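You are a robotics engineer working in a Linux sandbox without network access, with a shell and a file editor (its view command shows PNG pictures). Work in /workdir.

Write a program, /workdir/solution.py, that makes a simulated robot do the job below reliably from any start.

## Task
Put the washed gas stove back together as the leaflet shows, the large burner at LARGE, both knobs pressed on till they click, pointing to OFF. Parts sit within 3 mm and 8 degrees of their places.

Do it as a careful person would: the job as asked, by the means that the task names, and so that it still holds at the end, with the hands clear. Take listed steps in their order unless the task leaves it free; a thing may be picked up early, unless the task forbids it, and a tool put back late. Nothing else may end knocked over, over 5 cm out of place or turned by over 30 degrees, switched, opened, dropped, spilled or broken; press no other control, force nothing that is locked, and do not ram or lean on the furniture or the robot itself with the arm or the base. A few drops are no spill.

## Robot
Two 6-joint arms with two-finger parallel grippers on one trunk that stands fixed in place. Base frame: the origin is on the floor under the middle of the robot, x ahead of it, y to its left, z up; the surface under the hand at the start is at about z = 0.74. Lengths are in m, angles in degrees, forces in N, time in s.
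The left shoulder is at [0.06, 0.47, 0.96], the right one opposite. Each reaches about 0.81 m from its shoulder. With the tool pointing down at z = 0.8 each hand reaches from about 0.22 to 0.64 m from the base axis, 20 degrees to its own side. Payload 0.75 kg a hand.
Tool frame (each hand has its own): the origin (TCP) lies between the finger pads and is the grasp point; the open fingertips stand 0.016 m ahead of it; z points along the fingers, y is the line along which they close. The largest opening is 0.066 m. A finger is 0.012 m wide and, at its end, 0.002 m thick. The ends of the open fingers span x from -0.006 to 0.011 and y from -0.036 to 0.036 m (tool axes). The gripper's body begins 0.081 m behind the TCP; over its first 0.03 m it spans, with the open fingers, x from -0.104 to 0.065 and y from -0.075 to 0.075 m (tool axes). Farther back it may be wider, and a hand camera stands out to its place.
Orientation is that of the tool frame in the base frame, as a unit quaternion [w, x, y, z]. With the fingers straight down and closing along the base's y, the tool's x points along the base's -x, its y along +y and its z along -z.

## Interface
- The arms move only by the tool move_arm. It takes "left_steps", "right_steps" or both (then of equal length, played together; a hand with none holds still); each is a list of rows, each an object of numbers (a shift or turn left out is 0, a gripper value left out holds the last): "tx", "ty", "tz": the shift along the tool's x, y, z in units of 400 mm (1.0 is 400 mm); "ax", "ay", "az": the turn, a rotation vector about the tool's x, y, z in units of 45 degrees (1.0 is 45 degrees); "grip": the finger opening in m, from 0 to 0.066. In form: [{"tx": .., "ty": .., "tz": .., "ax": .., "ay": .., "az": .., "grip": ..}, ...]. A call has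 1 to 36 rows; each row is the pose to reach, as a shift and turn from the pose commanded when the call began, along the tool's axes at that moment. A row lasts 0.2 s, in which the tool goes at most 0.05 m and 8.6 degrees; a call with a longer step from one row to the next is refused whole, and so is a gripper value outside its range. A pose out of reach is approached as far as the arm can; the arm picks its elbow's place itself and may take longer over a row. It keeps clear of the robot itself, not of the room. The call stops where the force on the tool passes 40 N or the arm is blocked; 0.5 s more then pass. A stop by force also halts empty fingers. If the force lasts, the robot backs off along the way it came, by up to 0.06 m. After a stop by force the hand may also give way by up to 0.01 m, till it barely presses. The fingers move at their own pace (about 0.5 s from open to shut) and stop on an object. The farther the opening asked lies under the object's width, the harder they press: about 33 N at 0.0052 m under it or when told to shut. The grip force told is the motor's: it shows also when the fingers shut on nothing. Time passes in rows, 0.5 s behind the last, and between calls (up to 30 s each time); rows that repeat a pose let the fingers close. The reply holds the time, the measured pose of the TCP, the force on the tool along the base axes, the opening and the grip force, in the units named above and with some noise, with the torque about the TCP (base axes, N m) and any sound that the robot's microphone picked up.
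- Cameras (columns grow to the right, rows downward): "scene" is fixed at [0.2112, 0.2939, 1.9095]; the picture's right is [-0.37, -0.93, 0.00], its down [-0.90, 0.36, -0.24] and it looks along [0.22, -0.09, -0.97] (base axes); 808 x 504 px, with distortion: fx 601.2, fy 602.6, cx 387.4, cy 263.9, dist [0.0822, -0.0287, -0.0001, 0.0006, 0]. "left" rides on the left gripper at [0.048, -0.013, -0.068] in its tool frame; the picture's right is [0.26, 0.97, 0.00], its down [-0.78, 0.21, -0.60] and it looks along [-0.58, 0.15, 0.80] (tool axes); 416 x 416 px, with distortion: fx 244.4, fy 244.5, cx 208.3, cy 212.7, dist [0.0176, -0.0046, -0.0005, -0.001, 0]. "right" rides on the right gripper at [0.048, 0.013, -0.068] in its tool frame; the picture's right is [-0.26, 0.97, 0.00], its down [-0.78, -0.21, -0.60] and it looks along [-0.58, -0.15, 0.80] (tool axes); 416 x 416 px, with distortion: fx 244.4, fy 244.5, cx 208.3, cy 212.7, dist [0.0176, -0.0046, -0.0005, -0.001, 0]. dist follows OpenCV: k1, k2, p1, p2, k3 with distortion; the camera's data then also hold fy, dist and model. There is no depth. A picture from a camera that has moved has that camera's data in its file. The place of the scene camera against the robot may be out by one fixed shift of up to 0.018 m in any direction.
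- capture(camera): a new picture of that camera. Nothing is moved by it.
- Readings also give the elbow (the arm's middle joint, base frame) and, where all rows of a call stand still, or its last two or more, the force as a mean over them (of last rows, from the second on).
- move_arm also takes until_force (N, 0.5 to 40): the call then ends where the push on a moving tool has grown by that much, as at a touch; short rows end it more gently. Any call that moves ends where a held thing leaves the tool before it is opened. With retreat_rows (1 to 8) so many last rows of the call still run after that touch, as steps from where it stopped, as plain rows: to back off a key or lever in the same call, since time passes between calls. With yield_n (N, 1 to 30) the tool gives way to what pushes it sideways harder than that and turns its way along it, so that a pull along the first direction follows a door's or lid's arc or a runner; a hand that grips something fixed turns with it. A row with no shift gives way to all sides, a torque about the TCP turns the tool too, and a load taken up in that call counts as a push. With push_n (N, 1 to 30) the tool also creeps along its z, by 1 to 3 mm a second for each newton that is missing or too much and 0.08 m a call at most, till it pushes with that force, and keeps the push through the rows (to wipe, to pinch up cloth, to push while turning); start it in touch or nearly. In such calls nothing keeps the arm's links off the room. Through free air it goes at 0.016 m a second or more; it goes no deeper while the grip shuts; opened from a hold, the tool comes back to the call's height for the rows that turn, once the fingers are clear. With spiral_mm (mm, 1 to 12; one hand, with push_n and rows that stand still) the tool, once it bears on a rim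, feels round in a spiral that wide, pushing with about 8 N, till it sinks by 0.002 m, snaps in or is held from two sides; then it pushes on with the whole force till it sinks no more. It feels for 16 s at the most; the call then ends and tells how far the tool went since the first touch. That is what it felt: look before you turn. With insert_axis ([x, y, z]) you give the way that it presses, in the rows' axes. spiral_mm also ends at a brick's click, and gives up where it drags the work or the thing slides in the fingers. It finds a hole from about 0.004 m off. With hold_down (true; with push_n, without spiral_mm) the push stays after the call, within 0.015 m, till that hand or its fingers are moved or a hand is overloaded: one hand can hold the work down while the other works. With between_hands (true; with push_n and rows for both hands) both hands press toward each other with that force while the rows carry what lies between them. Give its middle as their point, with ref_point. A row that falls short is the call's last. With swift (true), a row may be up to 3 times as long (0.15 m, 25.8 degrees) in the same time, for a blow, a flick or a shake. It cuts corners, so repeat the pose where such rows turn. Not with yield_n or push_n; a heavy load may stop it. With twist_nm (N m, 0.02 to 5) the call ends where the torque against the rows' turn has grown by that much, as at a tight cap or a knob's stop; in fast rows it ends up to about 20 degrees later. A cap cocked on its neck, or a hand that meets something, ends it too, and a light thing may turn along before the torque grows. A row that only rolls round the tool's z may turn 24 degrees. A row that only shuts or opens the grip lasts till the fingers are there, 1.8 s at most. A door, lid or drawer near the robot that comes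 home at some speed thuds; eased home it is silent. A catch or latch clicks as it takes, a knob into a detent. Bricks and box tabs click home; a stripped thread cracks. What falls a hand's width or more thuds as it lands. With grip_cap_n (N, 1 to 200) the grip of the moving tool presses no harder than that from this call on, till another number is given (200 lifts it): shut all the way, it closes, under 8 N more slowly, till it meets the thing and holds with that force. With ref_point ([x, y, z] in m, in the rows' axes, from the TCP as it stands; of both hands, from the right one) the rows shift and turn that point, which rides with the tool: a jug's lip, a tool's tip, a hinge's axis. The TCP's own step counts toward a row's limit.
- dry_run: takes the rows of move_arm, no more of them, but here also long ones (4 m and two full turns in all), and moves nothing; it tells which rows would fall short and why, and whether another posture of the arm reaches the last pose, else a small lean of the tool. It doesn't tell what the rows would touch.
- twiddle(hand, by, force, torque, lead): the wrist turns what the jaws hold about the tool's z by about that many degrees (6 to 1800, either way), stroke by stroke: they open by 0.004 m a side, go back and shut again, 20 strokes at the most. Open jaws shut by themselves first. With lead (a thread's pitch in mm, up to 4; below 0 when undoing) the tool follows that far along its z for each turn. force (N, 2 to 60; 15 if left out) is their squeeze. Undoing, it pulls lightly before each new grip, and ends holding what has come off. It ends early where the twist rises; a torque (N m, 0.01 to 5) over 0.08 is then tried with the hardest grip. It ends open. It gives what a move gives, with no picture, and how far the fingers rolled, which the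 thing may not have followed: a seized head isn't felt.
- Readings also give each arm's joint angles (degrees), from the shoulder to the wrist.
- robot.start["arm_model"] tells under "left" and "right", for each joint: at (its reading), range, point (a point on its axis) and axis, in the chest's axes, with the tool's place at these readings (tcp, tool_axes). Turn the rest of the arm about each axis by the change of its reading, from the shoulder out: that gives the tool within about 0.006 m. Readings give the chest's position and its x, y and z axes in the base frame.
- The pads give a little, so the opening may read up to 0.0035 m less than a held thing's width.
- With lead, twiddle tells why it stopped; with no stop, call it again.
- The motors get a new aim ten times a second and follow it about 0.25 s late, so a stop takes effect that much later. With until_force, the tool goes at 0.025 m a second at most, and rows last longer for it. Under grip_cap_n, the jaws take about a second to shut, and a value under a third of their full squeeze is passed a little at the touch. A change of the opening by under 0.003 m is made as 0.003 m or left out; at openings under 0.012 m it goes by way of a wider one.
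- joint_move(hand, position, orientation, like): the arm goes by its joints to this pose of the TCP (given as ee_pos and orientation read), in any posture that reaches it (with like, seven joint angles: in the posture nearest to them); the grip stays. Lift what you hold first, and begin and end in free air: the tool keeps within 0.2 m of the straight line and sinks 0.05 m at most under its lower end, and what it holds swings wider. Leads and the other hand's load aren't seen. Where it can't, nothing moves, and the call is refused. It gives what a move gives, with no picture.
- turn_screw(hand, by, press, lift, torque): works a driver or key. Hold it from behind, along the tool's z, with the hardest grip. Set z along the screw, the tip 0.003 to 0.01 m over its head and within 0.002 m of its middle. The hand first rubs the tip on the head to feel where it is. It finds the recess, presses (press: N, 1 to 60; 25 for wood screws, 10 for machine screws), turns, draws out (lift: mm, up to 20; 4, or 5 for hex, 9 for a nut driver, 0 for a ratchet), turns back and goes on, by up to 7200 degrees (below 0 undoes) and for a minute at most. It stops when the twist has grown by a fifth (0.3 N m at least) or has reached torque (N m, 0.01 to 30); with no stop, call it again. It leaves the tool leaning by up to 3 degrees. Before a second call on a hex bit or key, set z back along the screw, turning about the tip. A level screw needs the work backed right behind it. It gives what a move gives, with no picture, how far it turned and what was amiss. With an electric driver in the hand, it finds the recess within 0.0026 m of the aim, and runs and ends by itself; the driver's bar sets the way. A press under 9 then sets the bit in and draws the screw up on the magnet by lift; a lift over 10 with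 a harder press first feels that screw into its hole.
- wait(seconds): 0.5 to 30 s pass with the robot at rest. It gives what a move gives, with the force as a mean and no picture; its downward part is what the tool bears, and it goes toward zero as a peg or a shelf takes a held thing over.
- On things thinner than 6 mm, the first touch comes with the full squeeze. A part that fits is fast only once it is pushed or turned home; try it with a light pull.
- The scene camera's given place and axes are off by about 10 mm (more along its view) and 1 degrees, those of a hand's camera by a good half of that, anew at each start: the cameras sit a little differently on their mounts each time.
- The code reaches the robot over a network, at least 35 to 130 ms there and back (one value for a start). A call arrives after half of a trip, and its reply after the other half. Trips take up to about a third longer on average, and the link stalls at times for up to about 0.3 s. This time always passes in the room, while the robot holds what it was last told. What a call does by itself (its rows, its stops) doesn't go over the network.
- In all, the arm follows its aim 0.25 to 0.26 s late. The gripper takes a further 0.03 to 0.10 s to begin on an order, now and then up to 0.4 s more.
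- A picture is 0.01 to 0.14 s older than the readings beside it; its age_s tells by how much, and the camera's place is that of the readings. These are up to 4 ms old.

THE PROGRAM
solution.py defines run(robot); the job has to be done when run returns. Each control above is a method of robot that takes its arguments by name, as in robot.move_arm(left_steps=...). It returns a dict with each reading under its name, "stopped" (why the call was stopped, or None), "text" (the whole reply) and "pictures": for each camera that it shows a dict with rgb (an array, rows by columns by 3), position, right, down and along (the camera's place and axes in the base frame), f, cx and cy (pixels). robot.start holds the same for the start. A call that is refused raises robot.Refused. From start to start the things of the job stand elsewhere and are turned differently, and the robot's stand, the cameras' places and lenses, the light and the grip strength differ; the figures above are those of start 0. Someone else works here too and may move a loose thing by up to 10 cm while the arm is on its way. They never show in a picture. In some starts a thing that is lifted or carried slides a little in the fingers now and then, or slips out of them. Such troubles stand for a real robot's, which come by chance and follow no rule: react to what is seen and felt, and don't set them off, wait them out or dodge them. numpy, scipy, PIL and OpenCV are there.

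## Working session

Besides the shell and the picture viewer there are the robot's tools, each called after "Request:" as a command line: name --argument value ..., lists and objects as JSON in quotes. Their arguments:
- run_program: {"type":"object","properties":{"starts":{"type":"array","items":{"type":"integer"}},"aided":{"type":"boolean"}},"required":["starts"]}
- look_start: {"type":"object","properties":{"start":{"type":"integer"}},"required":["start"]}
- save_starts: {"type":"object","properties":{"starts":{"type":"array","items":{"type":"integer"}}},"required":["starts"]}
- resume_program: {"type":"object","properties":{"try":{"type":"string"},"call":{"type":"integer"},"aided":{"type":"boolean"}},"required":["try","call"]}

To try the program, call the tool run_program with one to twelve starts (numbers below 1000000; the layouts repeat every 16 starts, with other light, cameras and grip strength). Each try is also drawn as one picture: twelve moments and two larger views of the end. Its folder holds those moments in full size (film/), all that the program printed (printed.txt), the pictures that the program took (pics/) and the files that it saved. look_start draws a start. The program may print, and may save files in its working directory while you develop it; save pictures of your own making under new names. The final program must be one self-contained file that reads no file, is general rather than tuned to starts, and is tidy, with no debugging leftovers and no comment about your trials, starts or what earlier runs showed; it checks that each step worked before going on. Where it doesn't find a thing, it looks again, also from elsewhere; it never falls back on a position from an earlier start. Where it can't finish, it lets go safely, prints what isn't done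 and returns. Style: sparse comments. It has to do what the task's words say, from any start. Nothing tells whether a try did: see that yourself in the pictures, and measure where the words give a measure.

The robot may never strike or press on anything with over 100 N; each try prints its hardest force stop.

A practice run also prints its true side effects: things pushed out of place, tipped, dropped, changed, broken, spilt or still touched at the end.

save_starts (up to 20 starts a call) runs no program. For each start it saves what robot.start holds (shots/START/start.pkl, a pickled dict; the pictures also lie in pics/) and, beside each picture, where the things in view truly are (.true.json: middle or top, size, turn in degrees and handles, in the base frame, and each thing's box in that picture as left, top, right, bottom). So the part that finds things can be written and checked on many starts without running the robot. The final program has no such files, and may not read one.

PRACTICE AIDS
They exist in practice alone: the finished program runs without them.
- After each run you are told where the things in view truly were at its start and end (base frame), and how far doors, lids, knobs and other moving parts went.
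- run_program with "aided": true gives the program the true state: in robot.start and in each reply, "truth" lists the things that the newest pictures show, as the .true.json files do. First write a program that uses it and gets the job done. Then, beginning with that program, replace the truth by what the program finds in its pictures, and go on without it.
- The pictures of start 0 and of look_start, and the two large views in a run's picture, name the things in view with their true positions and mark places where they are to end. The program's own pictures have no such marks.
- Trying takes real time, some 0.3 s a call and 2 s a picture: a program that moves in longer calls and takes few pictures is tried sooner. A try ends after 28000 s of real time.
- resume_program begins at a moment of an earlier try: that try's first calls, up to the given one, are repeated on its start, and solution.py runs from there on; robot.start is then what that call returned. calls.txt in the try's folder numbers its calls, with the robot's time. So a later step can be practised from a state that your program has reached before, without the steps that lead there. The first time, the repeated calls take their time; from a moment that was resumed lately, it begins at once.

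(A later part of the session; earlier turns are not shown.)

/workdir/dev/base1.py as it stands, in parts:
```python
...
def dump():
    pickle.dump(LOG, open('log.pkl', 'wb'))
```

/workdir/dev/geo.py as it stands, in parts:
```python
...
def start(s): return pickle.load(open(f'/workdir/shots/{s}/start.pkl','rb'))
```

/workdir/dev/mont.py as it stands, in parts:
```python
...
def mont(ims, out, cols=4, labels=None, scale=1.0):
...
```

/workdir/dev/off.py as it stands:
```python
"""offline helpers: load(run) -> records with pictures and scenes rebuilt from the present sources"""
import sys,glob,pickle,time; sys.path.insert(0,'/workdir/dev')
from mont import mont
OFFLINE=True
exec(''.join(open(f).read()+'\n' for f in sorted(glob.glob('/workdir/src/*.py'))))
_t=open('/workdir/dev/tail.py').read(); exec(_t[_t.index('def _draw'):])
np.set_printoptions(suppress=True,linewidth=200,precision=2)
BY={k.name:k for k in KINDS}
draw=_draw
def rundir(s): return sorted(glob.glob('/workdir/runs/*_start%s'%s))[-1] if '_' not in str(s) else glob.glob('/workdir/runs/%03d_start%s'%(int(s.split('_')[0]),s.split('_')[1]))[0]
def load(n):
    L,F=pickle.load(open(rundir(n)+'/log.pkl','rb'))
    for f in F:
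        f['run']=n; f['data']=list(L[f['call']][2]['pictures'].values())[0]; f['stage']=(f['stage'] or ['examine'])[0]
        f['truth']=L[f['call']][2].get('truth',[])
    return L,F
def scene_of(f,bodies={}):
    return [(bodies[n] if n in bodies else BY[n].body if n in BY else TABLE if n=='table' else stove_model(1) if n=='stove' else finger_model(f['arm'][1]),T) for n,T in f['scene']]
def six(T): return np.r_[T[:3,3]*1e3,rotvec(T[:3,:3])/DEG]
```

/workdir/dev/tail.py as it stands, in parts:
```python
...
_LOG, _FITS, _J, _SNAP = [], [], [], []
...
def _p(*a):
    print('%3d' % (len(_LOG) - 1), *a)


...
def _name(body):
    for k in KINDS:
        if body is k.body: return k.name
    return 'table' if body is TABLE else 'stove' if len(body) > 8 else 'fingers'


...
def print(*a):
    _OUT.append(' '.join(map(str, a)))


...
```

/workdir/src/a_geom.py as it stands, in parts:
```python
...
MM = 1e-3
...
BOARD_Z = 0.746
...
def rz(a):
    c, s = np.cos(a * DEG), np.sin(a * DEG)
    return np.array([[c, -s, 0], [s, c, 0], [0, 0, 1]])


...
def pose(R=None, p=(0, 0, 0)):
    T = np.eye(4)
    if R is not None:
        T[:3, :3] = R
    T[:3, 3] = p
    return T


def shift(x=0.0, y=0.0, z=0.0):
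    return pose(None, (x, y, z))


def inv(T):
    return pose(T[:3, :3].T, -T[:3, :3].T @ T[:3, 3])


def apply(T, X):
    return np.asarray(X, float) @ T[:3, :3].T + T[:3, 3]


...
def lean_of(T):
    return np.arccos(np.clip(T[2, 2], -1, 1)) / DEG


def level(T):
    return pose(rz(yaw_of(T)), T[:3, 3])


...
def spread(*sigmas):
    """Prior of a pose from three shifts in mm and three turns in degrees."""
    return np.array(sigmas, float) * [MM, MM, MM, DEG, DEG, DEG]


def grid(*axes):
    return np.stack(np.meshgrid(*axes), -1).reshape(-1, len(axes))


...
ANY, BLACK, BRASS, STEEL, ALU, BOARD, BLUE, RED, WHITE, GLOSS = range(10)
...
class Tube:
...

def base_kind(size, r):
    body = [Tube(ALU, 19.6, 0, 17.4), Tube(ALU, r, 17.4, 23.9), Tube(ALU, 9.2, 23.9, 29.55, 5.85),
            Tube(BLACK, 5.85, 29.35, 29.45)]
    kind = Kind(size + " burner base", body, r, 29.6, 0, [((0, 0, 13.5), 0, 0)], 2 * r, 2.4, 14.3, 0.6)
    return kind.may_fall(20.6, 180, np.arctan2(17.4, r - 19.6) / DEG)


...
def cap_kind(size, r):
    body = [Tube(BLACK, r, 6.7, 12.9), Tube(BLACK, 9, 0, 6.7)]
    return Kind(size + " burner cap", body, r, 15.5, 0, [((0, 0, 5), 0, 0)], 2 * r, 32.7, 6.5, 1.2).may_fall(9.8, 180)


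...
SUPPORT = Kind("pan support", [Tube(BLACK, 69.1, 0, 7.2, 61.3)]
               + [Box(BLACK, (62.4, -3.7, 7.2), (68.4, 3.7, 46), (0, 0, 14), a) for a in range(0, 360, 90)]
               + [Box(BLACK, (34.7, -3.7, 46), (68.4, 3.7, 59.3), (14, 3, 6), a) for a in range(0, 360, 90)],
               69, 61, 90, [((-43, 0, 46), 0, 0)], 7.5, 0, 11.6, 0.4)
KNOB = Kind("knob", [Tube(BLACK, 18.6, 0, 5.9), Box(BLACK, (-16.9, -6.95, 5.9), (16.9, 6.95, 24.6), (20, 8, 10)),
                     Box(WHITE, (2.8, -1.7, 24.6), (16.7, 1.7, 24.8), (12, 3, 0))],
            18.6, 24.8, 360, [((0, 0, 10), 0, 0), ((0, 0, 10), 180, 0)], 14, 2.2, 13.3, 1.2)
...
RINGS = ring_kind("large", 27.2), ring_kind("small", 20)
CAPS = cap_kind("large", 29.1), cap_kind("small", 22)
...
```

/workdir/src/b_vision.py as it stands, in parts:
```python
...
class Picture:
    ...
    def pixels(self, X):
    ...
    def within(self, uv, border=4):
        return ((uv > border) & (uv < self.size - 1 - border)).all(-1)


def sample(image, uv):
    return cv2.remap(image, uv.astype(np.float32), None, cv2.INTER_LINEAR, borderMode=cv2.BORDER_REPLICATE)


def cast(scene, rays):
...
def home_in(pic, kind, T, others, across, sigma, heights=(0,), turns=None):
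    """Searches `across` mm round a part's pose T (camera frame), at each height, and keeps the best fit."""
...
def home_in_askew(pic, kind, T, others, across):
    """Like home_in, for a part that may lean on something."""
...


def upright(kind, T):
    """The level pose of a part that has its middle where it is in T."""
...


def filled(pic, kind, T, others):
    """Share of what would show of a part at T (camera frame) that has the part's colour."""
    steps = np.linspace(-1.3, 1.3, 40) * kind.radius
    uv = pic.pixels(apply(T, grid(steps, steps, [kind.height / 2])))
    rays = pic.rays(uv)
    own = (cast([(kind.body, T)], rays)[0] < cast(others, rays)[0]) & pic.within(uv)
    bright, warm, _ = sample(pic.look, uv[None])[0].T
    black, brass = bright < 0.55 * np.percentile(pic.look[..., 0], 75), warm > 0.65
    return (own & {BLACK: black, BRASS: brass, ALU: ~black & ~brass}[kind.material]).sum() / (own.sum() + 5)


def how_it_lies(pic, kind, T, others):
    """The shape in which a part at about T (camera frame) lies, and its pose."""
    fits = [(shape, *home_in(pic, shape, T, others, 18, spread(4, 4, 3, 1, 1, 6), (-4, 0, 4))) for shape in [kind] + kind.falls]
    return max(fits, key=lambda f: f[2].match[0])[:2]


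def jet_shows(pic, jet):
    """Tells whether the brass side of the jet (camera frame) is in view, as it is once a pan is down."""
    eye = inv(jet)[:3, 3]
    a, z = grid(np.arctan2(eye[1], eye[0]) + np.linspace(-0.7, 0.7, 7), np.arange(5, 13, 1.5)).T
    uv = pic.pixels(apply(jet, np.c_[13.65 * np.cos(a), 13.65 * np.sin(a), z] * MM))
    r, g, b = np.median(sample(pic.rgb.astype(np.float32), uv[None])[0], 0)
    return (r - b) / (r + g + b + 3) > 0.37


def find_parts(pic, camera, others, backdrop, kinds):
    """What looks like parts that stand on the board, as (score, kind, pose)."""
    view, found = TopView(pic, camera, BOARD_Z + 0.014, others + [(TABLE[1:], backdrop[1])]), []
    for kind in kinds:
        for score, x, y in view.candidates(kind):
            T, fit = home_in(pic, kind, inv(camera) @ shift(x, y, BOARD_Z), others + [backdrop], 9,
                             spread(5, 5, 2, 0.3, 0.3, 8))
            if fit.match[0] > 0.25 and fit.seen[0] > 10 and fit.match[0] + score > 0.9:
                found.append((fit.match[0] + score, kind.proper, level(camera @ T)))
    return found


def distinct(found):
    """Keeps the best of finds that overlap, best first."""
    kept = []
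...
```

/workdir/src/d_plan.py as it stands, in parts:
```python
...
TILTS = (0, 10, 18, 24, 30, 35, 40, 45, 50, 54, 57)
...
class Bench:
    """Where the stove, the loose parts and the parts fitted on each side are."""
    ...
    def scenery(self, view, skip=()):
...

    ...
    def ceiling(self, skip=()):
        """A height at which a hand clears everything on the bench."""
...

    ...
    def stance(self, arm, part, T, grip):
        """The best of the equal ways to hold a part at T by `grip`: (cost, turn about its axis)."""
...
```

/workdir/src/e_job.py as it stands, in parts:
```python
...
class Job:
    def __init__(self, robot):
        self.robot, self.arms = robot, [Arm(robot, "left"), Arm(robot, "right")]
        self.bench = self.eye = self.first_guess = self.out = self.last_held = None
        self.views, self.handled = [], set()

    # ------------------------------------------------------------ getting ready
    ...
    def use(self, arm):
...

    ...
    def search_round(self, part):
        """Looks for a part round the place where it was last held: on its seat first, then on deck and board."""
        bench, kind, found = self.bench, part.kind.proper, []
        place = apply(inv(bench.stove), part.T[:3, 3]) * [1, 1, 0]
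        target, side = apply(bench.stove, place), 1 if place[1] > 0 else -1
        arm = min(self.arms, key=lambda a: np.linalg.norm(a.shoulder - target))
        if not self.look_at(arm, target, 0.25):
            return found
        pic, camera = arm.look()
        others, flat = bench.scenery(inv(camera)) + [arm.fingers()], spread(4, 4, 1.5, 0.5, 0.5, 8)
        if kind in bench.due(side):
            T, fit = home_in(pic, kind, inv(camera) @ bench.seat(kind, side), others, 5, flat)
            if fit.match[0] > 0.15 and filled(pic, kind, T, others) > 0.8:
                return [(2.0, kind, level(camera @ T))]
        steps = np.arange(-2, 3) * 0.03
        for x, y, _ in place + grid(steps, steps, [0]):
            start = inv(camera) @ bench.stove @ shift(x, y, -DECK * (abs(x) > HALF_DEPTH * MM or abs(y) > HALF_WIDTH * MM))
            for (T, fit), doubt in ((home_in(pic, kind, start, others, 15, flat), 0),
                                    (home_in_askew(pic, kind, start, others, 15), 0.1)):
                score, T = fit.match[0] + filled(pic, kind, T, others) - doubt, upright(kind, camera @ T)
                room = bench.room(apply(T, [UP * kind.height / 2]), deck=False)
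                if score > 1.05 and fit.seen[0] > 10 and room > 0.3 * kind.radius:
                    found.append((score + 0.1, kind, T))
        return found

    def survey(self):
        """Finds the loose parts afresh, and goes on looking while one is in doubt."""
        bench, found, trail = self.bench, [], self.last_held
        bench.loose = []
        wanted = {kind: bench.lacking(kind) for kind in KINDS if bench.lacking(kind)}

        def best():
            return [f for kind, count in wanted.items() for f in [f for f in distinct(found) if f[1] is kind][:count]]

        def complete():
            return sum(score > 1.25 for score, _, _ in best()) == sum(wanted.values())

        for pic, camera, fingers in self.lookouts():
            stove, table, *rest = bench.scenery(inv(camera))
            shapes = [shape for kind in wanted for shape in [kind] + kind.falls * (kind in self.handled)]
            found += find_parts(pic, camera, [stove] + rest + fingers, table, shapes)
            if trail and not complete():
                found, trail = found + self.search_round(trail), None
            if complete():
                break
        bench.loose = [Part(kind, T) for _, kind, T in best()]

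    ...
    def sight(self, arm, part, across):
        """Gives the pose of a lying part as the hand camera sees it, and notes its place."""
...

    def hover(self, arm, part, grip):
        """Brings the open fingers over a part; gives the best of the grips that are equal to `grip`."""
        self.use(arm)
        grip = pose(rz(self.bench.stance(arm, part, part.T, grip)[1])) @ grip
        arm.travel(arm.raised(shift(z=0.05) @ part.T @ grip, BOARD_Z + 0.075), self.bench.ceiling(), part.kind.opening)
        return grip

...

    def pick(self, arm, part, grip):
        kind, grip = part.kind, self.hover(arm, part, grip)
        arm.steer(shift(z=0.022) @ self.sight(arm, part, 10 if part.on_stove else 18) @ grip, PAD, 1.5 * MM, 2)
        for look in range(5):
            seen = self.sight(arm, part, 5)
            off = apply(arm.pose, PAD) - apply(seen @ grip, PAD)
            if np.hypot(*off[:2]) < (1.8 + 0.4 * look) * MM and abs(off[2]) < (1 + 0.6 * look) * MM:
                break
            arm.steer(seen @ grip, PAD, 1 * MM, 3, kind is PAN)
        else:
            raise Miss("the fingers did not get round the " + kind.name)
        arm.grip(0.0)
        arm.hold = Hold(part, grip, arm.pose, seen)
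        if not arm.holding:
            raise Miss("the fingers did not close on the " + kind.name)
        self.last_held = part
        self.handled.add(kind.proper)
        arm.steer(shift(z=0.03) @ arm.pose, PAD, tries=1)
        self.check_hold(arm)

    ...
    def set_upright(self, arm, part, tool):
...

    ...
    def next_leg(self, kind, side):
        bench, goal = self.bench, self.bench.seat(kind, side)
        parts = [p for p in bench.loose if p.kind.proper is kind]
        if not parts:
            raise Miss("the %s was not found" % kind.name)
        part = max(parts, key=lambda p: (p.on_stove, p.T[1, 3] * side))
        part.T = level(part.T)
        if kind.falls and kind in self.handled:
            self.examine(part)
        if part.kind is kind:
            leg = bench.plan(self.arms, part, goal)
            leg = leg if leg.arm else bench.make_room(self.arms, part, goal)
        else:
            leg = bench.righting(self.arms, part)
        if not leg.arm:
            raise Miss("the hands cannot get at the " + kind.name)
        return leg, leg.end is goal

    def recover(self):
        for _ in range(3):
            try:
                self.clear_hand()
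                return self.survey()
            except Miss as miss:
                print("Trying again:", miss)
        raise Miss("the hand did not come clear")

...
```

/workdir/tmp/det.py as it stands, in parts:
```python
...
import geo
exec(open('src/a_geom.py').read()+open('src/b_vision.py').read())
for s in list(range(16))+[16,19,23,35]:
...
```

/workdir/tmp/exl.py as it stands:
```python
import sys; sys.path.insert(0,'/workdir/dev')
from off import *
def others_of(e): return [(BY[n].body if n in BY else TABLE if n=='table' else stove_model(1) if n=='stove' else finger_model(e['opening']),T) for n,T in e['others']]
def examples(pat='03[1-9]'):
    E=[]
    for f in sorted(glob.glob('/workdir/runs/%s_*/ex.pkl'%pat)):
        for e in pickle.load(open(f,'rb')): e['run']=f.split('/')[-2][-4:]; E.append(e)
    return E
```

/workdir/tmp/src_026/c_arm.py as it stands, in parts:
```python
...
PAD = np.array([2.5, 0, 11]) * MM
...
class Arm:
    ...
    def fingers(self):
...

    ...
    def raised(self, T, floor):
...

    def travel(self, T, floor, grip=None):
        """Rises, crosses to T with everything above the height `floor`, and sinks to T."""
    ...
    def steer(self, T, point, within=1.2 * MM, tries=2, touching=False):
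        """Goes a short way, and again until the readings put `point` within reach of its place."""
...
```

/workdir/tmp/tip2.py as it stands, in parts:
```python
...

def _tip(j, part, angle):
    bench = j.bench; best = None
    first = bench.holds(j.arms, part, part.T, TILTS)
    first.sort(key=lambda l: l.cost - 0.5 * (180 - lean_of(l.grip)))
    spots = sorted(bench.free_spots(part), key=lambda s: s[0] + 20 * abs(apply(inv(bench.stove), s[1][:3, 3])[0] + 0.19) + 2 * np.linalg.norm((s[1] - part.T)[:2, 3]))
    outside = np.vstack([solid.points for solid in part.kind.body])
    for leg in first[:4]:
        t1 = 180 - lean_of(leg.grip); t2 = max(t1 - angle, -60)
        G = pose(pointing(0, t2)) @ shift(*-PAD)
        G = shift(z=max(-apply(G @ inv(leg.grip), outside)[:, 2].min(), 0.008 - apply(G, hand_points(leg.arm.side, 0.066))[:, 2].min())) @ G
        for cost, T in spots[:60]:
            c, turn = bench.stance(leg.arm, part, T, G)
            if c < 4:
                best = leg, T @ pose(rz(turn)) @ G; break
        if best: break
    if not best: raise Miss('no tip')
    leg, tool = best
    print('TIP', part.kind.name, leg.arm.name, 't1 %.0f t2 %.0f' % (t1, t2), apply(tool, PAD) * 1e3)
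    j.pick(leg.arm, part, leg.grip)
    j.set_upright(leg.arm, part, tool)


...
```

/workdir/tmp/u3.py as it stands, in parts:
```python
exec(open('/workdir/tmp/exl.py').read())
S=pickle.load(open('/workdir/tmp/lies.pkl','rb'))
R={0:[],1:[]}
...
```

View /workdir/tmp/b.png

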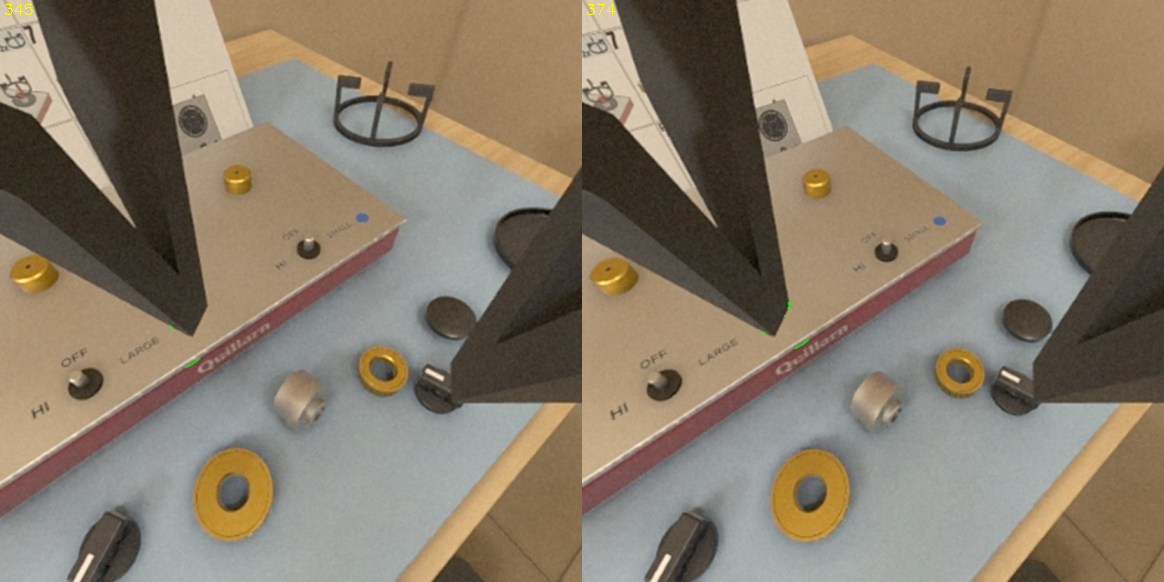

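View /workdir/tmp/a.png

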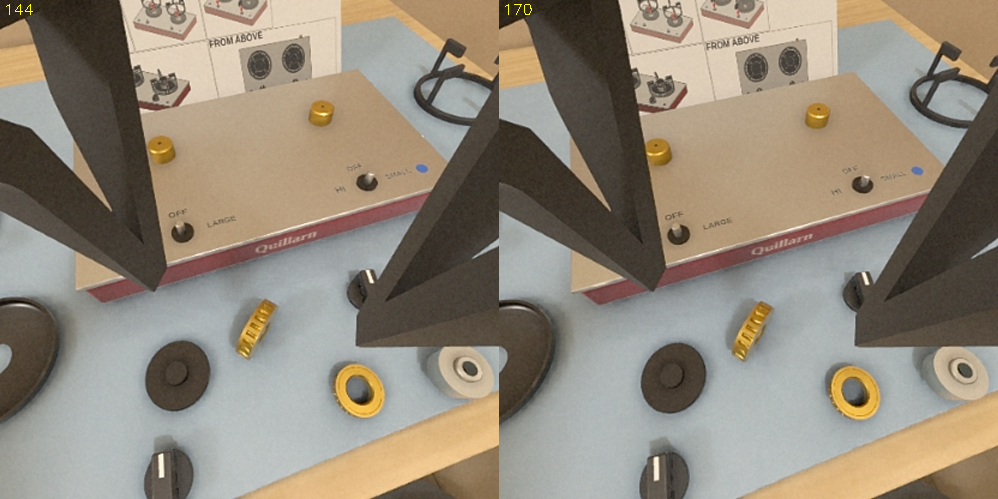

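```bash
cd /workdir; python3 - <<'E'
p='src/b_vision.py'; s=open(p).read()
old=s[s.index('def filled('):s.index('def jet_shows(')]
new='''def filled(pic, kind, T, others):
    """Share of what would show of a part at T (camera frame) that has the part's colour; less if it is mostly hidden."""
    steps = np.linspace(-1.3, 1.3, 40) * kind.radius
    uv = pic.pixels(apply(T, grid(steps, steps, [kind.height / 2])))
    rays = pic.rays(uv)
    depth = np.where(pic.within(uv), cast([(kind.body, T)], rays)[0], np.inf)
    own = depth < cast(others, rays)[0]
    bright, warm, _ = sample(pic.look, uv[None])[0].T
    black, brass = bright < 0.55 * np.percentile(pic.look[..., 0], 75), warm > 0.65
    coloured = own & {BLACK: black, BRASS: brass, ALU: ~black & ~brass}[kind.material]
    return coloured.sum() / (max(own.sum(), 0.6 * np.isfinite(depth).sum()) + 5)


def unrolled(pic, T, r, z, angles):
    """Log brightness on circles about the z axis of T (camera frame): a row for each radius r or height z, in mm."""
    r, z = np.reshape(r, (-1, 1)), np.reshape(z, (-1, 1))
    X = np.stack(np.broadcast_arrays(r * np.cos(angles), r * np.sin(angles), z), -1) * MM
    return np.log(sample(pic.look[..., 0], pic.pixels(apply(T, X))) + 0.05)


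def circle_shows(pic, T, radius):
    """Tells whether a circle of this radius in mm shows in the plane of T (camera frame), near its origin."""
    steps, best = np.arange(-2, 2.1, 0.5) * MM, 0.0
    for move in grid(steps, steps, [0]):
        rows = unrolled(pic, T @ shift(*move), radius + np.arange(-4, 4.1, 0.5), 0, np.arange(48) * np.pi / 24)
        edge = np.abs(rows[2:] - rows[:-2])
        best = max(best, np.median(edge[7]) / (np.median(edge[[0, 1, 2, -3, -2, -1]]) + 0.01))
    return best > 2


def ports_end_short(pic, T, radius):
    """Tells whether a flame ring's ports stop short of its upper face, as they do when it is upside down."""
    eye = inv(T)[:3, 3]
    rows = unrolled(pic, T, radius / MM, [7.5, 8, 8.5, 9, 10.75, 11.25],
                    np.arctan2(eye[1], eye[0]) + np.linspace(-0.8, 0.8, 100))
    rows -= cv2.blur(rows, (17, 1))
    middle, top = rows[:4].mean(0), rows[4:].mean(0)
    return eye[2] < np.hypot(*eye[:2]) and middle.std() > 0.03 and top @ middle < 0.22 * middle @ middle


def how_it_lies(pic, kind, T, others):
    """The shape in which a part lies near T (camera frame), and its pose: upright, upside down or on its side."""
    upright, over, *side = [(shape, *home_in(pic, shape, T, others, 18, spread(4, 4, 3, 1, 1, 6), (-4, 0, 4)))
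                            for shape in [kind] + kind.falls]
    if kind in RINGS:
        turned = ports_end_short(pic, upright[1], kind.radius)
    else:
        turned = circle_shows(pic, over[1] @ over[0].lie, CAP_STUB if kind in CAPS else BASE_MOUTH)
    shape, T, fit = max([over if turned else upright] + side, key=lambda f: f[2].match[0])
    return (shape, T) if fit.match[0] > 0.35 else upright[:2]


'''
s=s.replace(old,new)
s=s.replace('''    upright, over, *side = [''','''    standing, over, *side = [''').replace('''                            for shape in [kind] + kind.falls]
    if kind in RINGS:
        turned = ports_end_short(pic, upright[1], kind.radius)''','''                             for shape in [kind] + kind.falls]
    if kind in RINGS:
        turned = ports_end_short(pic, standing[1], kind.radius)''').replace('over if turned else upright]','over if turned else standing]').replace('else upright[:2]','else standing[:2]')
open(p,'w').write(s)

p='src/a_geom.py'; s=open(p).read()
s=s.replace('''def base_kind(size, r):''','''# Radii of the circles that show on the underside of a burner base and of a cap.
BASE_MOUTH, CAP_STUB = 15.5, 9


def base_kind(size, r):''').replace('Tube(BLACK, 9, 0, 6.7)','Tube(BLACK, CAP_STUB, 0, 6.7)')
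open(p,'w').write(s)

p='src/e_job.py'; s=open(p).read()
old=s[s.index('    def hover('):s.index('    def pick(')]
new='''    def hover(self, arm, part, grip, back=0.0):
        """Brings the open fingers over a part, or `back` short of it; gives the best of the grips equal to `grip`."""
        self.use(arm)
        grip = pose(rz(self.bench.stance(arm, part, part.T, grip)[1])) @ grip
        tool = shift(z=0.05) @ part.T @ grip
        tool[:2, 3] -= back * tool[:2, 2]
        arm.travel(arm.raised(tool, BOARD_Z + 0.075), self.bench.ceiling(), part.kind.opening)
        return grip

    def examine(self, part):
        """Looks from low down whether a part stands upright or has fallen over."""
        holds = [leg for tilts in (TILTS[7:], TILTS[:7]) for leg in self.bench.holds(self.arms, part, part.T, tilts)]
        for _, _, arm, grip, _ in holds[:1]:
            self.hover(arm, part, grip, 0.05)
            pic, camera = arm.look()
            others = self.bench.scenery(inv(camera), [part]) + [arm.fingers()]
            part.kind, T = how_it_lies(pic, part.kind.proper, inv(camera) @ part.T, others)
            if part.kind is not part.kind.proper:
                part.T = shift(z=(part.T - camera @ T)[2, 3]) @ level(camera @ T)

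'''
s=s.replace(old,new)
s=s.replace('''        self.views, self.handled = [], set()
''','''        self.views, self.dropped = [], set()
''')
s=s.replace('''        self.handled.add(kind.proper)
''','')
s=s.replace('(kind in self.handled)','(kind in self.dropped)').replace('kind in self.handled:','kind in self.dropped:')
s=s.replace('''    def recover(self):
''','''    def recover(self):
        if self.last_held:
            self.dropped.add(self.last_held.kind.proper)
''')
s=s.replace('''        arm.steer(shift(z=0.022) @ self.sight(arm, part, 10 if part.on_stove else 18) @ grip, PAD, 1.5 * MM, 2)
        for look in range(5):
            seen = self.sight(arm, part, 5)
''','''        seen = self.sight(arm, part, 10 if part.on_stove else 18)
        arm.steer(shift(z=0.022) @ seen @ grip, PAD, 1.5 * MM, 2)
        for look in range(5):
            # From just over the ground, a part cannot be told from its shadow.
            if (arm.pose @ arm.mount - seen)[2, 3] > 0.028:
                seen = self.sight(arm, part, 5)
''')
s=s.replace('''            for (T, fit), doubt in ((home_in(pic, kind, start, others, 15, flat), 0),
                                    (home_in_askew(pic, kind, start, others, 15), 0.1)):
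                score, T = fit.match[0] + filled(pic, kind, T, others) - doubt, upright(kind, camera @ T)
''','''            tries = [(shape, *home_in(pic, shape, start, others, 15, flat), 0.1 * (shape is not kind))
                     for shape in [kind] + kind.falls]
            for shape, T, fit, doubt in tries + [(kind, *home_in_askew(pic, kind, start, others, 15), 0.1)]:
                score, T = fit.match[0] + filled(pic, shape, T, others) - doubt, upright(shape, camera @ T)
''')
open(p,'w').write(s)
E
cat > tmp/u5.py <<'E'
exec(open('/workdir/tmp/exl.py').read())
S=pickle.load(open('/workdir/tmp/lies.pkl','rb'))
import collections; R=collections.Counter()
for e in S:
    if e['k']==1 and 'ring' not in e['name']: continue
    if e['meant']==0 and e['call']%2: continue
    kind=BY[e['name']]; pic=Picture(e['data'])
    shape,T=how_it_lies(pic,kind,e['T'],others_of(e)); got=([kind]+kind.falls).index(shape)
    R[e['name'].split()[-1],e['k'],e['meant'],got]+=1
    if got!=e['meant']: print(e['run'],e['call'],e['name'],e['k'],e['meant'],got)
print(sorted(R.items()))
E
time python3 tmp/u5.py
```

```text
024_194 234 small burner base 0 0 2
024_206 154 large burner base 0 0 2
024_206 176 large burner base 0 0 2
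024_206 198 large burner base 0 0 2
024_206 220 large burner base 0 0 2
5602 133 large flame ring 0 1 0
5603 214 small flame ring 0 1 0
5604 261 small flame ring 0 1 0
5605 137 large flame ring 0 1 0
5605 239 small flame ring 0 1 0
5602 135 large flame ring 0 1 0
5603 216 small flame ring 0 1 0
5604 69 large burner cap 0 1 0
5605 139 large flame ring 0 1 0
[(('base', 0, 0, 0), 48), (('base', 0, 0, 2), 5), (('base', 0, 1, 1), 8), (('base', 0, 2, 2), 5), (('cap', 0, 0, 0), 43), (('cap', 0, 1, 0), 1), (('cap', 0, 1, 1), 11), (('ring', 0, 0, 0), 39), (('ring', 0, 1, 0), 8), (('ring', 0, 2, 2), 3), (('ring', 1, 0, 0), 32), (('ring', 1, 1, 1), 3)]
real	8m41.515s
user	8m32.365s
sys	0m19.752s
```

```bash
cd /workdir; cat > tmp/u6.py <<'E'
exec(open('/workdir/tmp/exl.py').read())
S=pickle.load(open('/workdir/tmp/lies.pkl','rb')); ims=[]
for e in S:
    if (e['run'],e['call']) not in (('024_194',234),('024_206',154)): continue
    kind=BY[e['name']]; pic=Picture(e['data'])
    for shape in (kind,kind.falls[1]):
        T,f=home_in(pic,shape,e['T'],others_of(e),18,spread(4,4,3,1,1,6),(-4,0,4)); f.pic=pic
        print(e['run'],f.match,f.seen,filled(pic,shape,T,others_of(e))); ims.append(draw(f)[300:832,150:680])
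mont(ims,'/workdir/tmp/a.png',4,None,0.62)
E
python3 tmp/u6.py
```

```text
024_194 [0.78] [67.59] 0.9090909090909091
024_194 [0.8] [21.71] 0.9313632030505243
024_206 [0.18] [79.71] 0.9839142091152815
024_206 [0.52] [9.18] 0.9896694214876033
```

View /workdir/tmp/a.png

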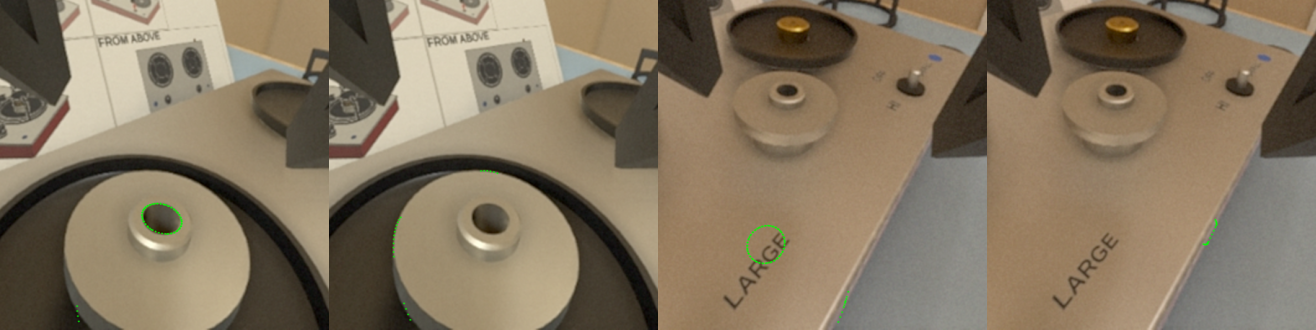

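```bash
cd /workdir; python3 - <<'E'
p='src/b_vision.py'; s=open(p).read()
s=s.replace('''    shape, T, fit = max([over if turned else standing] + side, key=lambda f: f[2].match[0])
    return (shape, T) if fit.match[0] > 0.35 else standing[:2]
''','''    shape, T, fit = max([over if turned else standing] + side, key=lambda f: (f[2].match[0] - 0.25) * f[2].seen[0])
    return (shape, T) if fit.match[0] > 0.35 and fit.seen[0] > 30 else standing[:2]
''')
open(p,'w').write(s)
t=open('tmp/tip2.py').read()
tip=t[t.index('def _tip'):t.index('def run')]
open('tmp/tip3.py','w').write('''# dev only: tips parts over before their step
import pickle as _pk2
_EX, _rng = [], []
_how = how_it_lies
def how_it_lies(pic, kind, T, others):
    shape, U = _how(pic, kind, T, others); j = _J[0]
    F = [f for f in _FITS if f.call == len(_LOG) - 1]
    _p('  EXAMINE', kind.name, '->', ([kind] + kind.falls).index(shape), ['%.2f/%d' % (f.match[0], f.seen[0]) for f in (max(F[i:i + 3], key=lambda f: f.match[0]) for i in range(0, len(F), 3))])
    _EX.append(dict(call=len(_LOG) - 1, name=kind.name, meant=([kind] + kind.falls).index(shape), T=T, data=list(_LOG[-1][2]['pictures'].values())[0], others=[(_name(b), U) for b, U in others], opening=j.out.opening, cam=j.out.pose @ j.out.mount))
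    _pk2.dump(_EX, open('ex.pkl', 'wb'))
    return shape, U


'''+tip.replace("    j.set_upright(leg.arm, part, tool)","    j.dropped.add(part.kind)\n    j.set_upright(leg.arm, part, tool)")+'''_do_step = Job.do_step
def _step(j, kind, side):
    if not _rng: _rng.append(np.random.default_rng(int(j.robot.start['pictures']['scene']['rgb'].sum())))
    rng = _rng[0]
    if kind in (SUPPORT, KNOB): return
    if kind.falls and rng.random() < 0.75:
        try:
            part = [p for p in j.bench.loose if p.kind is kind][0]
            _tip(j, part, lean_of(kind.falls[0 if kind in CAPS or rng.random() < 0.6 else 1].lie))
        except (Miss, IndexError) as m:
            print('MISS (hook)', m); j.recover()
    _do_step(j, kind, side)
Job.do_step = _step
_right = Bench.righting
def _righting(b, arms, part):
    leg = _right(b, arms, part)
    print('RIGHT from', part.T[:2, 3] * 1e3, *(('to', apply(leg.end, PAD) * 1e3, 'lean %.0f' % lean_of(leg.end @ inv(leg.grip) @ part.kind.lie)) if leg.arm else ['NONE']))
    return leg
Bench.righting = _righting
''')
E
dev/build.sh dev tmp/tip3.py
```

```text
1874 solution.py
```

Request:
run_program --starts '[5606,5607,5608,5609]' --aided true

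```text
start 5606: the program ran to its end; ended at 1457 s after 515 calls; force stops 0; side effects: none; picture: runs/032_start5606/film.png
truly, at the start (base frame, m): table-top gas stove middle [0.595, 0.147, 0.782], turned -91.0 degrees; drip pan middle [0.439, 0.536, 0.752], turned 129.0 degrees; large burner base middle [0.358, -0.055, 0.761], turned 177.0 degrees; large flame ring middle [0.418, 0.206, 0.752], turned -91.0 degrees; large burner cap middle [0.344, 0.344, 0.754], turned 76.0 degrees; pan support middle [0.683, 0.512, 0.776], turned 38.0 degrees; drip pan middle [0.379, -0.217, 0.752], turned 43.0 degrees; small burner base middle [0.421, 0.316, 0.761], turned -91.0 degrees; small flame ring middle [0.323, 0.018, 0.752], turned -105.0 degrees; small burner cap middle [0.348, 0.12, 0.754], turned 179.0 degrees; pan support middle [0.647, -0.156, 0.776], turned 169.0 degrees; stove knob middle [0.341, 0.242, 0.758], turned 130.0 degrees; stove knob middle [0.426, 0.023, 0.758], turned 88.0 degrees; blue work board middle [0.619, 0.147, 0.743], turned -91.0 degrees
truly, at the end (base frame, m): table-top gas stove middle [0.595, 0.147, 0.782], turned -91.0 degrees; drip pan middle [0.618, 0.247, 0.807], turned 178.0 degrees; large burner base middle [0.618, 0.247, 0.819], turned -145.0 degrees; large flame ring middle [0.618, 0.247, 0.834], turned 147.0 degrees; large burner cap middle [0.618, 0.247, 0.842], turned -58.0 degrees; pan support middle [0.683, 0.512, 0.776], turned 38.0 degrees; drip pan middle [0.615, 0.047, 0.807], turned -49.0 degrees; small burner base middle [0.614, 0.047, 0.819], turned 151.0 degrees; small flame ring middle [0.613, 0.047, 0.834], turned 112.0 degrees; small burner cap middle [0.613, 0.047, 0.842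], turned 86.0 degrees; pan support middle [0.647, -0.156, 0.776], turned 169.0 degrees; stove knob middle [0.341, 0.242, 0.758], turned 130.0 degrees; stove knob middle [0.426, 0.023, 0.758], turned 88.0 degrees; tomato carton middle [0.39, 0.711, 0.759], turned -4.0 degrees
truly, parts that move: brown carton right wall turns from 90 (shut) to 0 (open) degrees: 2 at the start, 2 to 2 on the way, 2 at the end; brown carton right bottom flap turns from 90 (shut) to 0 (open) degrees: -0 at the start, -0 to -0 on the way, -0 at the end
TIP small burner base left t1 54 t2 -31 [407.1 282.2 767.4]
RIGHT from [406.  284.8] to [410.4 399.  766.8] lean 0
TIP large flame ring left t1 57 t2 -60 [397.7 169.7 792.7]
RIGHT from [389.  153.5] to [397.7 169.7 792.7] lean 66
TIP small flame ring right t1 54 t2 -36 [398.2 -64.  766. ]
RIGHT from [405.7 -65.7] to [405.1 175.9 760.9] lean 0
TIP large burner cap left t1 57 t2 -60 [400.5 332.3 792.7]
RIGHT from [397.4 312.7] to [396.1 177.8 792.7] lean 66
TIP small burner cap left t1 57 t2 -60 [401.4 118.  792.7]
RIGHT from [387.3 109.4] to [403.6 193.9 792.7] lean 66
cpu 290 s, pictures 158

start 5607: the program ran to its end; ended at 1734 s after 530 calls; force stops 0; side effects: none; picture: runs/032_start5607/film.png
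truly, at the start (base frame, m): table-top gas stove middle [0.56, 0.158, 0.782], turned -91.0 degrees; drip pan middle [0.417, 0.522, 0.752], turned 179.0 degrees; large burner base middle [0.284, 0.003, 0.761], turned -4.0 degrees; large flame ring middle [0.32, 0.29, 0.752], turned -96.0 degrees; large burner cap middle [0.296, 0.404, 0.754], turned -124.0 degrees; pan support middle [0.668, 0.503, 0.776], turned 122.0 degrees; drip pan middle [0.343, -0.192, 0.752], turned 79.0 degrees; small burner base middle [0.38, 0.391, 0.761], turned 178.0 degrees; small flame ring middle [0.368, 0.111, 0.752], turned 28.0 degrees; small burner cap middle [0.27, -0.064, 0.754], turned -96.0 degrees; pan support middle [0.557, -0.211, 0.776], turned -41.0 degrees; stove knob middle [0.3, 0.211, 0.758], turned 132.0 degrees; stove knob middle [0.271, 0.116, 0.758], turned -153.0 degrees; blue work board middle [0.585, 0.158, 0.743], turned -91.0 degrees; leaflet middle [0.808, 0.155, 0.879], turned -91.0 degrees; tomato carton middle [0.34, 0.711, 0.759], turned -4.0 degrees
truly, at the end (base frame, m): table-top gas stove middle [0.56, 0.158, 0.782], turned -91.0 degrees; drip pan middle [0.584, 0.258, 0.807], turned -132.0 degrees; large burner base middle [0.584, 0.259, 0.819], turned 164.0 degrees; large flame ring middle [0.585, 0.258, 0.834], turned 174.0 degrees; large burner cap middle [0.585, 0.259, 0.842], turned -15.0 degrees; pan support middle [0.668, 0.503, 0.776], turned 122.0 degrees; drip pan middle [0.581, 0.058, 0.807], turned -161.0 degrees; small burner base middle [0.581, 0.059, 0.819], turned -108.0 degrees; small flame ring middle [0.58, 0.059, 0.834], turned -65.0 degrees; small burner cap middle [0.58, 0.059, 0.842], turned -17.0 degrees; pan support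 middle [0.557, -0.211, 0.776], turned -41.0 degrees; stove knob middle [0.3, 0.211, 0.758], turned 132.0 degrees; stove knob middle [0.271, 0.116, 0.758], turned -153.0 degrees; tomato carton middle [0.34, 0.711, 0.759], turned -4.0 degrees; brown carton right bottom flap middle [0.325, 1.002, 0.745], turned to -0.0 degrees (shut 90.0, open 0.0)
truly, parts that move: brown carton right bottom flap turns from 90 (shut) to 0 (open) degrees: -0 at the start, -0 to -0 on the way, -0 at the end; brown carton right wall turns from 90 (shut) to 0 (open) degrees: 2 at the start, 2 to 2 on the way, 2 at the end
TIP large burner base left t1 57 t2 -60 [355.7  13.3 792.7]
RIGHT from [336.2  -2.1] to [354.8 -50.5 792.7] lean 66
RIGHT from [ 372.  -100.9] to [354.3 -82.4 766.9] lean 1
TIP small burner base left t1 57 t2 -28 [369.3 452.  767.4]
RIGHT from [369.8 449.7] to [365.3 179.4 766.8] lean 0
TIP small flame ring left t1 54 t2 -36 [365.3 109.9 766. ]
RIGHT from [371.6 110.5] to [365.9 149.9 760.9] lean 0
TIP large burner cap left t1 57 t2 -60 [359.7 346.2 792.7]
RIGHT from [365.2 366.2] to [358.8 284.4 792.7] lean 66
cpu 540 s, pictures 177

start 5608: the program ran to its end; ended at 1047 s after 344 calls; force stops 0; side effects: none; picture: runs/032_start5608/film.png
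truly, at the start (base frame, m): table-top gas stove middle [0.565, 0.134, 0.782], turned -90.0 degrees; drip pan middle [0.389, 0.474, 0.752], turned -126.0 degrees; large burner base middle [0.39, 0.227, 0.761], turned 99.0 degrees; large flame ring middle [0.309, 0.211, 0.752], turned -91.0 degrees; large burner cap middle [0.326, 0.339, 0.754], turned -90.0 degrees; pan support middle [0.597, 0.493, 0.776], turned 139.0 degrees; drip pan middle [0.388, -0.213, 0.752], turned 126.0 degrees; small burner base middle [0.394, -0.001, 0.761], turned -30.0 degrees; small flame ring middle [0.386, 0.1, 0.752], turned 93.0 degrees; small burner cap middle [0.287, 0.118, 0.754], turned 134.0 degrees; pan support middle [0.619, -0.233, 0.776], turned 117.0 degrees; stove knob middle [0.297, 0.272, 0.758], turned -88.0 degrees; stove knob middle [0.312, -0.027, 0.758], turned -126.0 degrees; blue work board middle [0.59, 0.134, 0.743], turned -90.0 degrees
truly, at the end (base frame, m): table-top gas stove middle [0.565, 0.134, 0.782], turned -90.0 degrees; drip pan middle [0.587, 0.234, 0.807], turned -67.0 degrees; large burner base middle [0.588, 0.235, 0.819], turned 34.0 degrees; large flame ring middle [0.309, 0.211, 0.752], turned -91.0 degrees; large burner cap middle [0.326, 0.339, 0.754], turned -90.0 degrees; pan support middle [0.597, 0.493, 0.776], turned 139.0 degrees; drip pan middle [0.587, 0.034, 0.807], turned -134.0 degrees; small burner base middle [0.378, 0.307, 0.761], turned -3.0 degrees; small flame ring middle [0.386, 0.1, 0.752], turned 93.0 degrees; small burner cap middle [0.287, 0.118, 0.754], turned 134.0 degrees; pan support middle [0.619, -0.233, 0.776], turned 117.0 degrees; stove knob middle [0.294, 0.272, 0.758], turned -89.0 degrees;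 stove knob middle [0.305, -0.015, 0.758], turned -123.0 degrees; tomato carton middle [0.34, 0.711, 0.759], turned -4.0 degrees
truly, parts that move: brown carton right wall turns from 90 (shut) to 0 (open) degrees: 2 at the start, 2 to 2 on the way, 2 at the end
RIGHT from [375.5 308.8] NONE
Trying again: the hands cannot get at the small burner base
RIGHT from [375.2 308. ] NONE
Trying again: the hands cannot get at the small burner base
RIGHT from [375.3 307.9] NONE
Trying again: the hands cannot get at the small burner base
RIGHT from [375.4 309.2] NONE
Trying again: the hands cannot get at the small burner base
RIGHT from [375.2 308. ] NONE
Trying again: the hands cannot get at the small burner base
Giving up: the small burner base could not be fitted. Not fitted: small burner base at SMALL, large flame ring at LARGE, small flame ring at SMALL, large burner cap at LARGE, small burner cap at SMALL
cpu 250 s, pictures 97

start 5609: the program ran to its end; ended at 1588 s after 534 calls; force stops 0; side effects: none; picture: runs/032_start5609/film.png
truly, at the start (base frame, m): table-top gas stove middle [0.567, 0.026, 0.782], turned -90.0 degrees; drip pan middle [0.365, 0.372, 0.752], turned -86.0 degrees; large burner base middle [0.394, -0.048, 0.761], turned -37.0 degrees; large flame ring middle [0.298, -0.012, 0.752], turned 1.0 degrees; large burner cap middle [0.289, 0.251, 0.754], turned 69.0 degrees; pan support middle [0.62, 0.394, 0.776], turned -81.0 degrees; drip pan middle [0.409, -0.3, 0.752], turned -13.0 degrees; small burner base middle [0.389, 0.19, 0.761], turned -90.0 degrees; small flame ring middle [0.284, 0.061, 0.752], turned -7.0 degrees; small burner cap middle [0.289, -0.257, 0.754], turned -24.0 degrees; pan support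 middle [0.647, -0.3, 0.776], turned 119.0 degrees; stove knob middle [0.345, 0.052, 0.758], turned 11.0 degrees; stove knob middle [0.322, -0.123, 0.758], turned 170.0 degrees; blue work board middle [0.592, 0.026, 0.743], turned -90.0 degrees
truly, at the end (base frame, m): table-top gas stove middle [0.567, 0.026, 0.782], turned -90.0 degrees; drip pan middle [0.589, 0.126, 0.807], turned 25.0 degrees; large burner base middle [0.589, 0.126, 0.819], turned -50.0 degrees; large flame ring middle [0.589, 0.126, 0.834], turned -167.0 degrees; large burner cap middle [0.589, 0.126, 0.842], turned -14.0 degrees; pan support middle [0.62, 0.394, 0.776], turned -81.0 degrees; drip pan middle [0.59, -0.074, 0.807], turned -103.0 degrees; small burner base middle [0.59, -0.074, 0.819], turned 131.0 degrees; small flame ring middle [0.589, -0.075, 0.834], turned -172.0 degrees; small burner cap middle [0.589, -0.074, 0.842], turned -105.0 degrees; pan support middle [0.647, -0.3, 0.776], turned 119.0 degrees; stove knob middle [0.345, 0.053, 0.758], turned 10.0 degrees; stove knob middle [0.315, -0.116, 0.758], turned 146.0 degrees; tomato carton middle [0.34, 0.611, 0.759], turned -4.0 degrees; brown carton right bottom flap middle [0.325, 0.902, 0.745], turned to -0.0 degrees (shut 90.0, open 0.0); brown carton back bottom flap middle [0.321, 0.938, 0.752], turned to 0.0 degrees (shut 90.0, open 0.0)
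truly, parts that move: brown carton right bottom flap turns from 90 (shut) to 0 (open) degrees: -0 at the start, -0 to -0 on the way, -0 at the end; brown carton back bottom flap turns from 90 (shut) to 0 (open) degrees: 0 at the start, 0 to 0 on the way, 0 at the end; brown carton right wall turns from 90 (shut) to 0 (open) degrees: 2 at the start, 2 to 2 on the way, 2 at the end
TIP large burner base left t1 57 t2 -60 [358.3 -59.1 792.7]
RIGHT from [343.2 -45.4] to [ 358.7 -186.7  792.7] lean 66
TIP large flame ring right t1 54 t2 -60 [359.1 -18.2 792.7]
RIGHT from [340.6 -11.1] to [358.6 145.8 792.7] lean 70
TIP small flame ring left t1 54 t2 -36 [365.8 133.8 766. ]
RIGHT from [372.4 138.5] to [365.8 133.8 792.7] lean 12
RIGHT from [364.6 132.7] to [365.8 133.8 792.7] lean 66
TIP large burner cap left t1 57 t2 -60 [356.3 271.8 792.7]
RIGHT from [348.7 253.6] to [356.7 148.2 792.7] lean 66
TIP small burner cap right t1 57 t2 -60 [ 365.  -270.2  792.7]
RIGHT from [ 376.  -284.5] to [ 364.7 -156.2  792.7] lean 66
cpu 304 s, pictures 161
```

```bash
cd /workdir; for s in 5606 5607 5608 5609; do echo == $s; grep -h "EXAMINE\|^TIP\|^RIGHT\|MISS\|^Trying\|!!" runs/032_start$s/trace.txt | cut -c1-120 | head -22; done
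```

```text
== 5606
TIP small burner base left t1 54 t2 -31 [407.1 282.2 767.4]
151   EXAMINE small burner base -> 2 ['0.13/146', '0.21/111', '0.41/183']
RIGHT from [406.  284.8] to [410.4 399.  766.8] lean 0
171   EXAMINE small burner base -> 0 ['0.57/151', '0.33/118', '0.25/146']
TIP large flame ring left t1 57 t2 -60 [397.7 169.7 792.7]
221   EXAMINE large flame ring -> 1 ['0.73/125', '0.73/124', '0.21/153']
RIGHT from [389.  153.5] to [397.7 169.7 792.7] lean 66
244   EXAMINE large flame ring -> 0 ['0.70/124', '0.68/125', '0.21/153']
TIP small flame ring right t1 54 t2 -36 [398.2 -64.  766. ]
315   EXAMINE small flame ring -> 2 ['0.34/115', '0.35/115', '0.78/141']
RIGHT from [405.7 -65.7] to [405.1 175.9 760.9] lean 0
339   EXAMINE small flame ring -> 0 ['0.65/125', '0.65/125', '0.30/148']
TIP large burner cap left t1 57 t2 -60 [400.5 332.3 792.7]
389   EXAMINE large burner cap -> 1 ['0.59/110', '0.60/113']
RIGHT from [397.4 312.7] to [396.1 177.8 792.7] lean 66
410   EXAMINE large burner cap -> 0 ['0.57/116', '0.56/117']
TIP small burner cap left t1 57 t2 -60 [401.4 118.  792.7]
458   EXAMINE small burner cap -> 1 ['0.63/98', '0.64/98']
RIGHT from [387.3 109.4] to [403.6 193.9 792.7] lean 66
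480   EXAMINE small burner cap -> 0 ['0.57/99', '0.57/99']
== 5607
TIP large burner base left t1 57 t2 -60 [355.7  13.3 792.7]
132   EXAMINE large burner base -> 1 ['0.26/161', '0.66/133', '0.25/119']
RIGHT from [336.2  -2.1] to [354.8 -50.5 792.7] lean 66
163   EXAMINE large burner base -> 2 ['0.23/157', '0.26/113', '0.63/182']
RIGHT from [ 372.  -100.9] to [354.3 -82.4 766.9] lean 1
195   EXAMINE large burner base -> 0 ['0.43/172', '0.28/119', '0.30/132']
TIP small burner base left t1 57 t2 -28 [369.3 452.  767.4]
251   EXAMINE small burner base -> 2 ['0.27/123', '0.29/94', '0.63/140']
RIGHT from [369.8 449.7] to [365.3 179.4 766.8] lean 0
279   EXAMINE small burner base -> 0 ['0.57/144', '0.36/116', '0.26/140']
TIP small flame ring left t1 54 t2 -36 [365.3 109.9 766. ]
372   EXAMINE small flame ring -> 2 ['0.34/99', '0.35/99', '0.81/129']
RIGHT from [371.6 110.5] to [365.9 149.9 760.9] lean 0
399   EXAMINE small flame ring -> 0 ['0.81/111', '0.81/112', '0.31/143']
TIP large burner cap left t1 57 t2 -60 [359.7 346.2 792.7]
451   EXAMINE large burner cap -> 1 ['0.66/119', '0.66/118']
RIGHT from [365.2 366.2] to [358.8 284.4 792.7] lean 66
481   EXAMINE large burner cap -> 0 ['0.62/116', '0.62/116']
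== 5608
TIP large burner base left t1 57 t2 -7 [360.  435.3 773.3]
134   EXAMINE large burner base -> 2 ['0.18/145', '0.19/111', '0.55/158']
RIGHT from [356.2 434.9] to [390.6 179.9 770.4] lean 19
157   EXAMINE large burner base -> 0 ['0.63/165', '0.37/112', '0.27/128']
TIP small burner base right t1 57 t2 -60 [364.8  -1.  792.7]
206   EXAMINE small burner base -> 1 ['0.38/146', '0.53/108', '0.25/133']
RIGHT from [351.4   1.9] to [366.2 271.7 792.7] lean 66
231   EXAMINE small burner base -> 1 ['0.37/138', '0.54/112', '0.32/118']
RIGHT from [386.1 311.6] to [366.2 271.7 792.7] lean 63
256   EXAMINE small burner base -> 1 ['0.37/140', '0.56/110', '0.26/141']
RIGHT from [375.6 308.3] NONE
Trying again: the hands cannot get at the small burner base
265   EXAMINE small burner base -> 1 ['0.36/152', '0.54/111', '0.22/145']
RIGHT from [375.3 307.9] NONE
Trying again: the hands cannot get at the small burner base
274   EXAMINE small burner base -> 1 ['0.38/150', '0.55/110', '0.23/121']
RIGHT from [375.2 307.9] NONE
Trying again: the hands cannot get at the small burner base
283   EXAMINE small burner base -> 1 ['0.37/151', '0.54/110', '0.30/115']
RIGHT from [375.1 307.8] NONE
Trying again: the hands cannot get at the small burner base
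292   EXAMINE small burner base -> 1 ['0.36/138', '0.56/111', '0.26/116']
== 5609
TIP large burner base left t1 57 t2 -60 [358.3 -59.1 792.7]
121   EXAMINE large burner base -> 1 ['0.27/152', '0.66/126', '0.27/128']
RIGHT from [343.2 -45.4] to [ 358.7 -186.7  792.7] lean 66
141   EXAMINE large burner base -> 0 ['0.69/164', '0.35/114', '0.38/123']
TIP large flame ring right t1 54 t2 -60 [359.1 -18.2 792.7]
236   EXAMINE large flame ring -> 1 ['0.71/139', '0.71/139', '0.21/125']
RIGHT from [340.6 -11.1] to [358.6 145.8 792.7] lean 70
256   EXAMINE large flame ring -> 0 ['0.80/132', '0.80/132', '0.12/132']
TIP small flame ring left t1 54 t2 -36 [365.8 133.8 766. ]
323   EXAMINE small flame ring -> 2 ['0.27/97', '0.28/97', '0.79/130']
RIGHT from [372.4 138.5] to [365.8 133.8 792.7] lean 12
348   EXAMINE small flame ring -> 1 ['0.76/126', '0.77/125', '0.33/141']
RIGHT from [364.6 132.7] to [365.8 133.8 792.7] lean 66
368   EXAMINE small flame ring -> 0 ['0.79/123', '0.79/122', '0.42/63']
TIP large burner cap left t1 57 t2 -60 [356.3 271.8 792.7]
417   EXAMINE large burner cap -> 1 ['0.70/110', '0.70/110']
RIGHT from [348.7 253.6] to [356.7 148.2 792.7] lean 66
437   EXAMINE large burner cap -> 0 ['0.69/109', '0.69/109']
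TIP small burner cap right t1 57 t2 -60 [ 365.  -270.2  792.7]
485   EXAMINE small burner cap -> 1 ['0.81/91', '0.81/91']
RIGHT from [ 376.  -284.5] to [ 364.7 -156.2  792.7] lean 66
505   EXAMINE small burner cap -> 0 ['0.69/90', '0.68/91']
```

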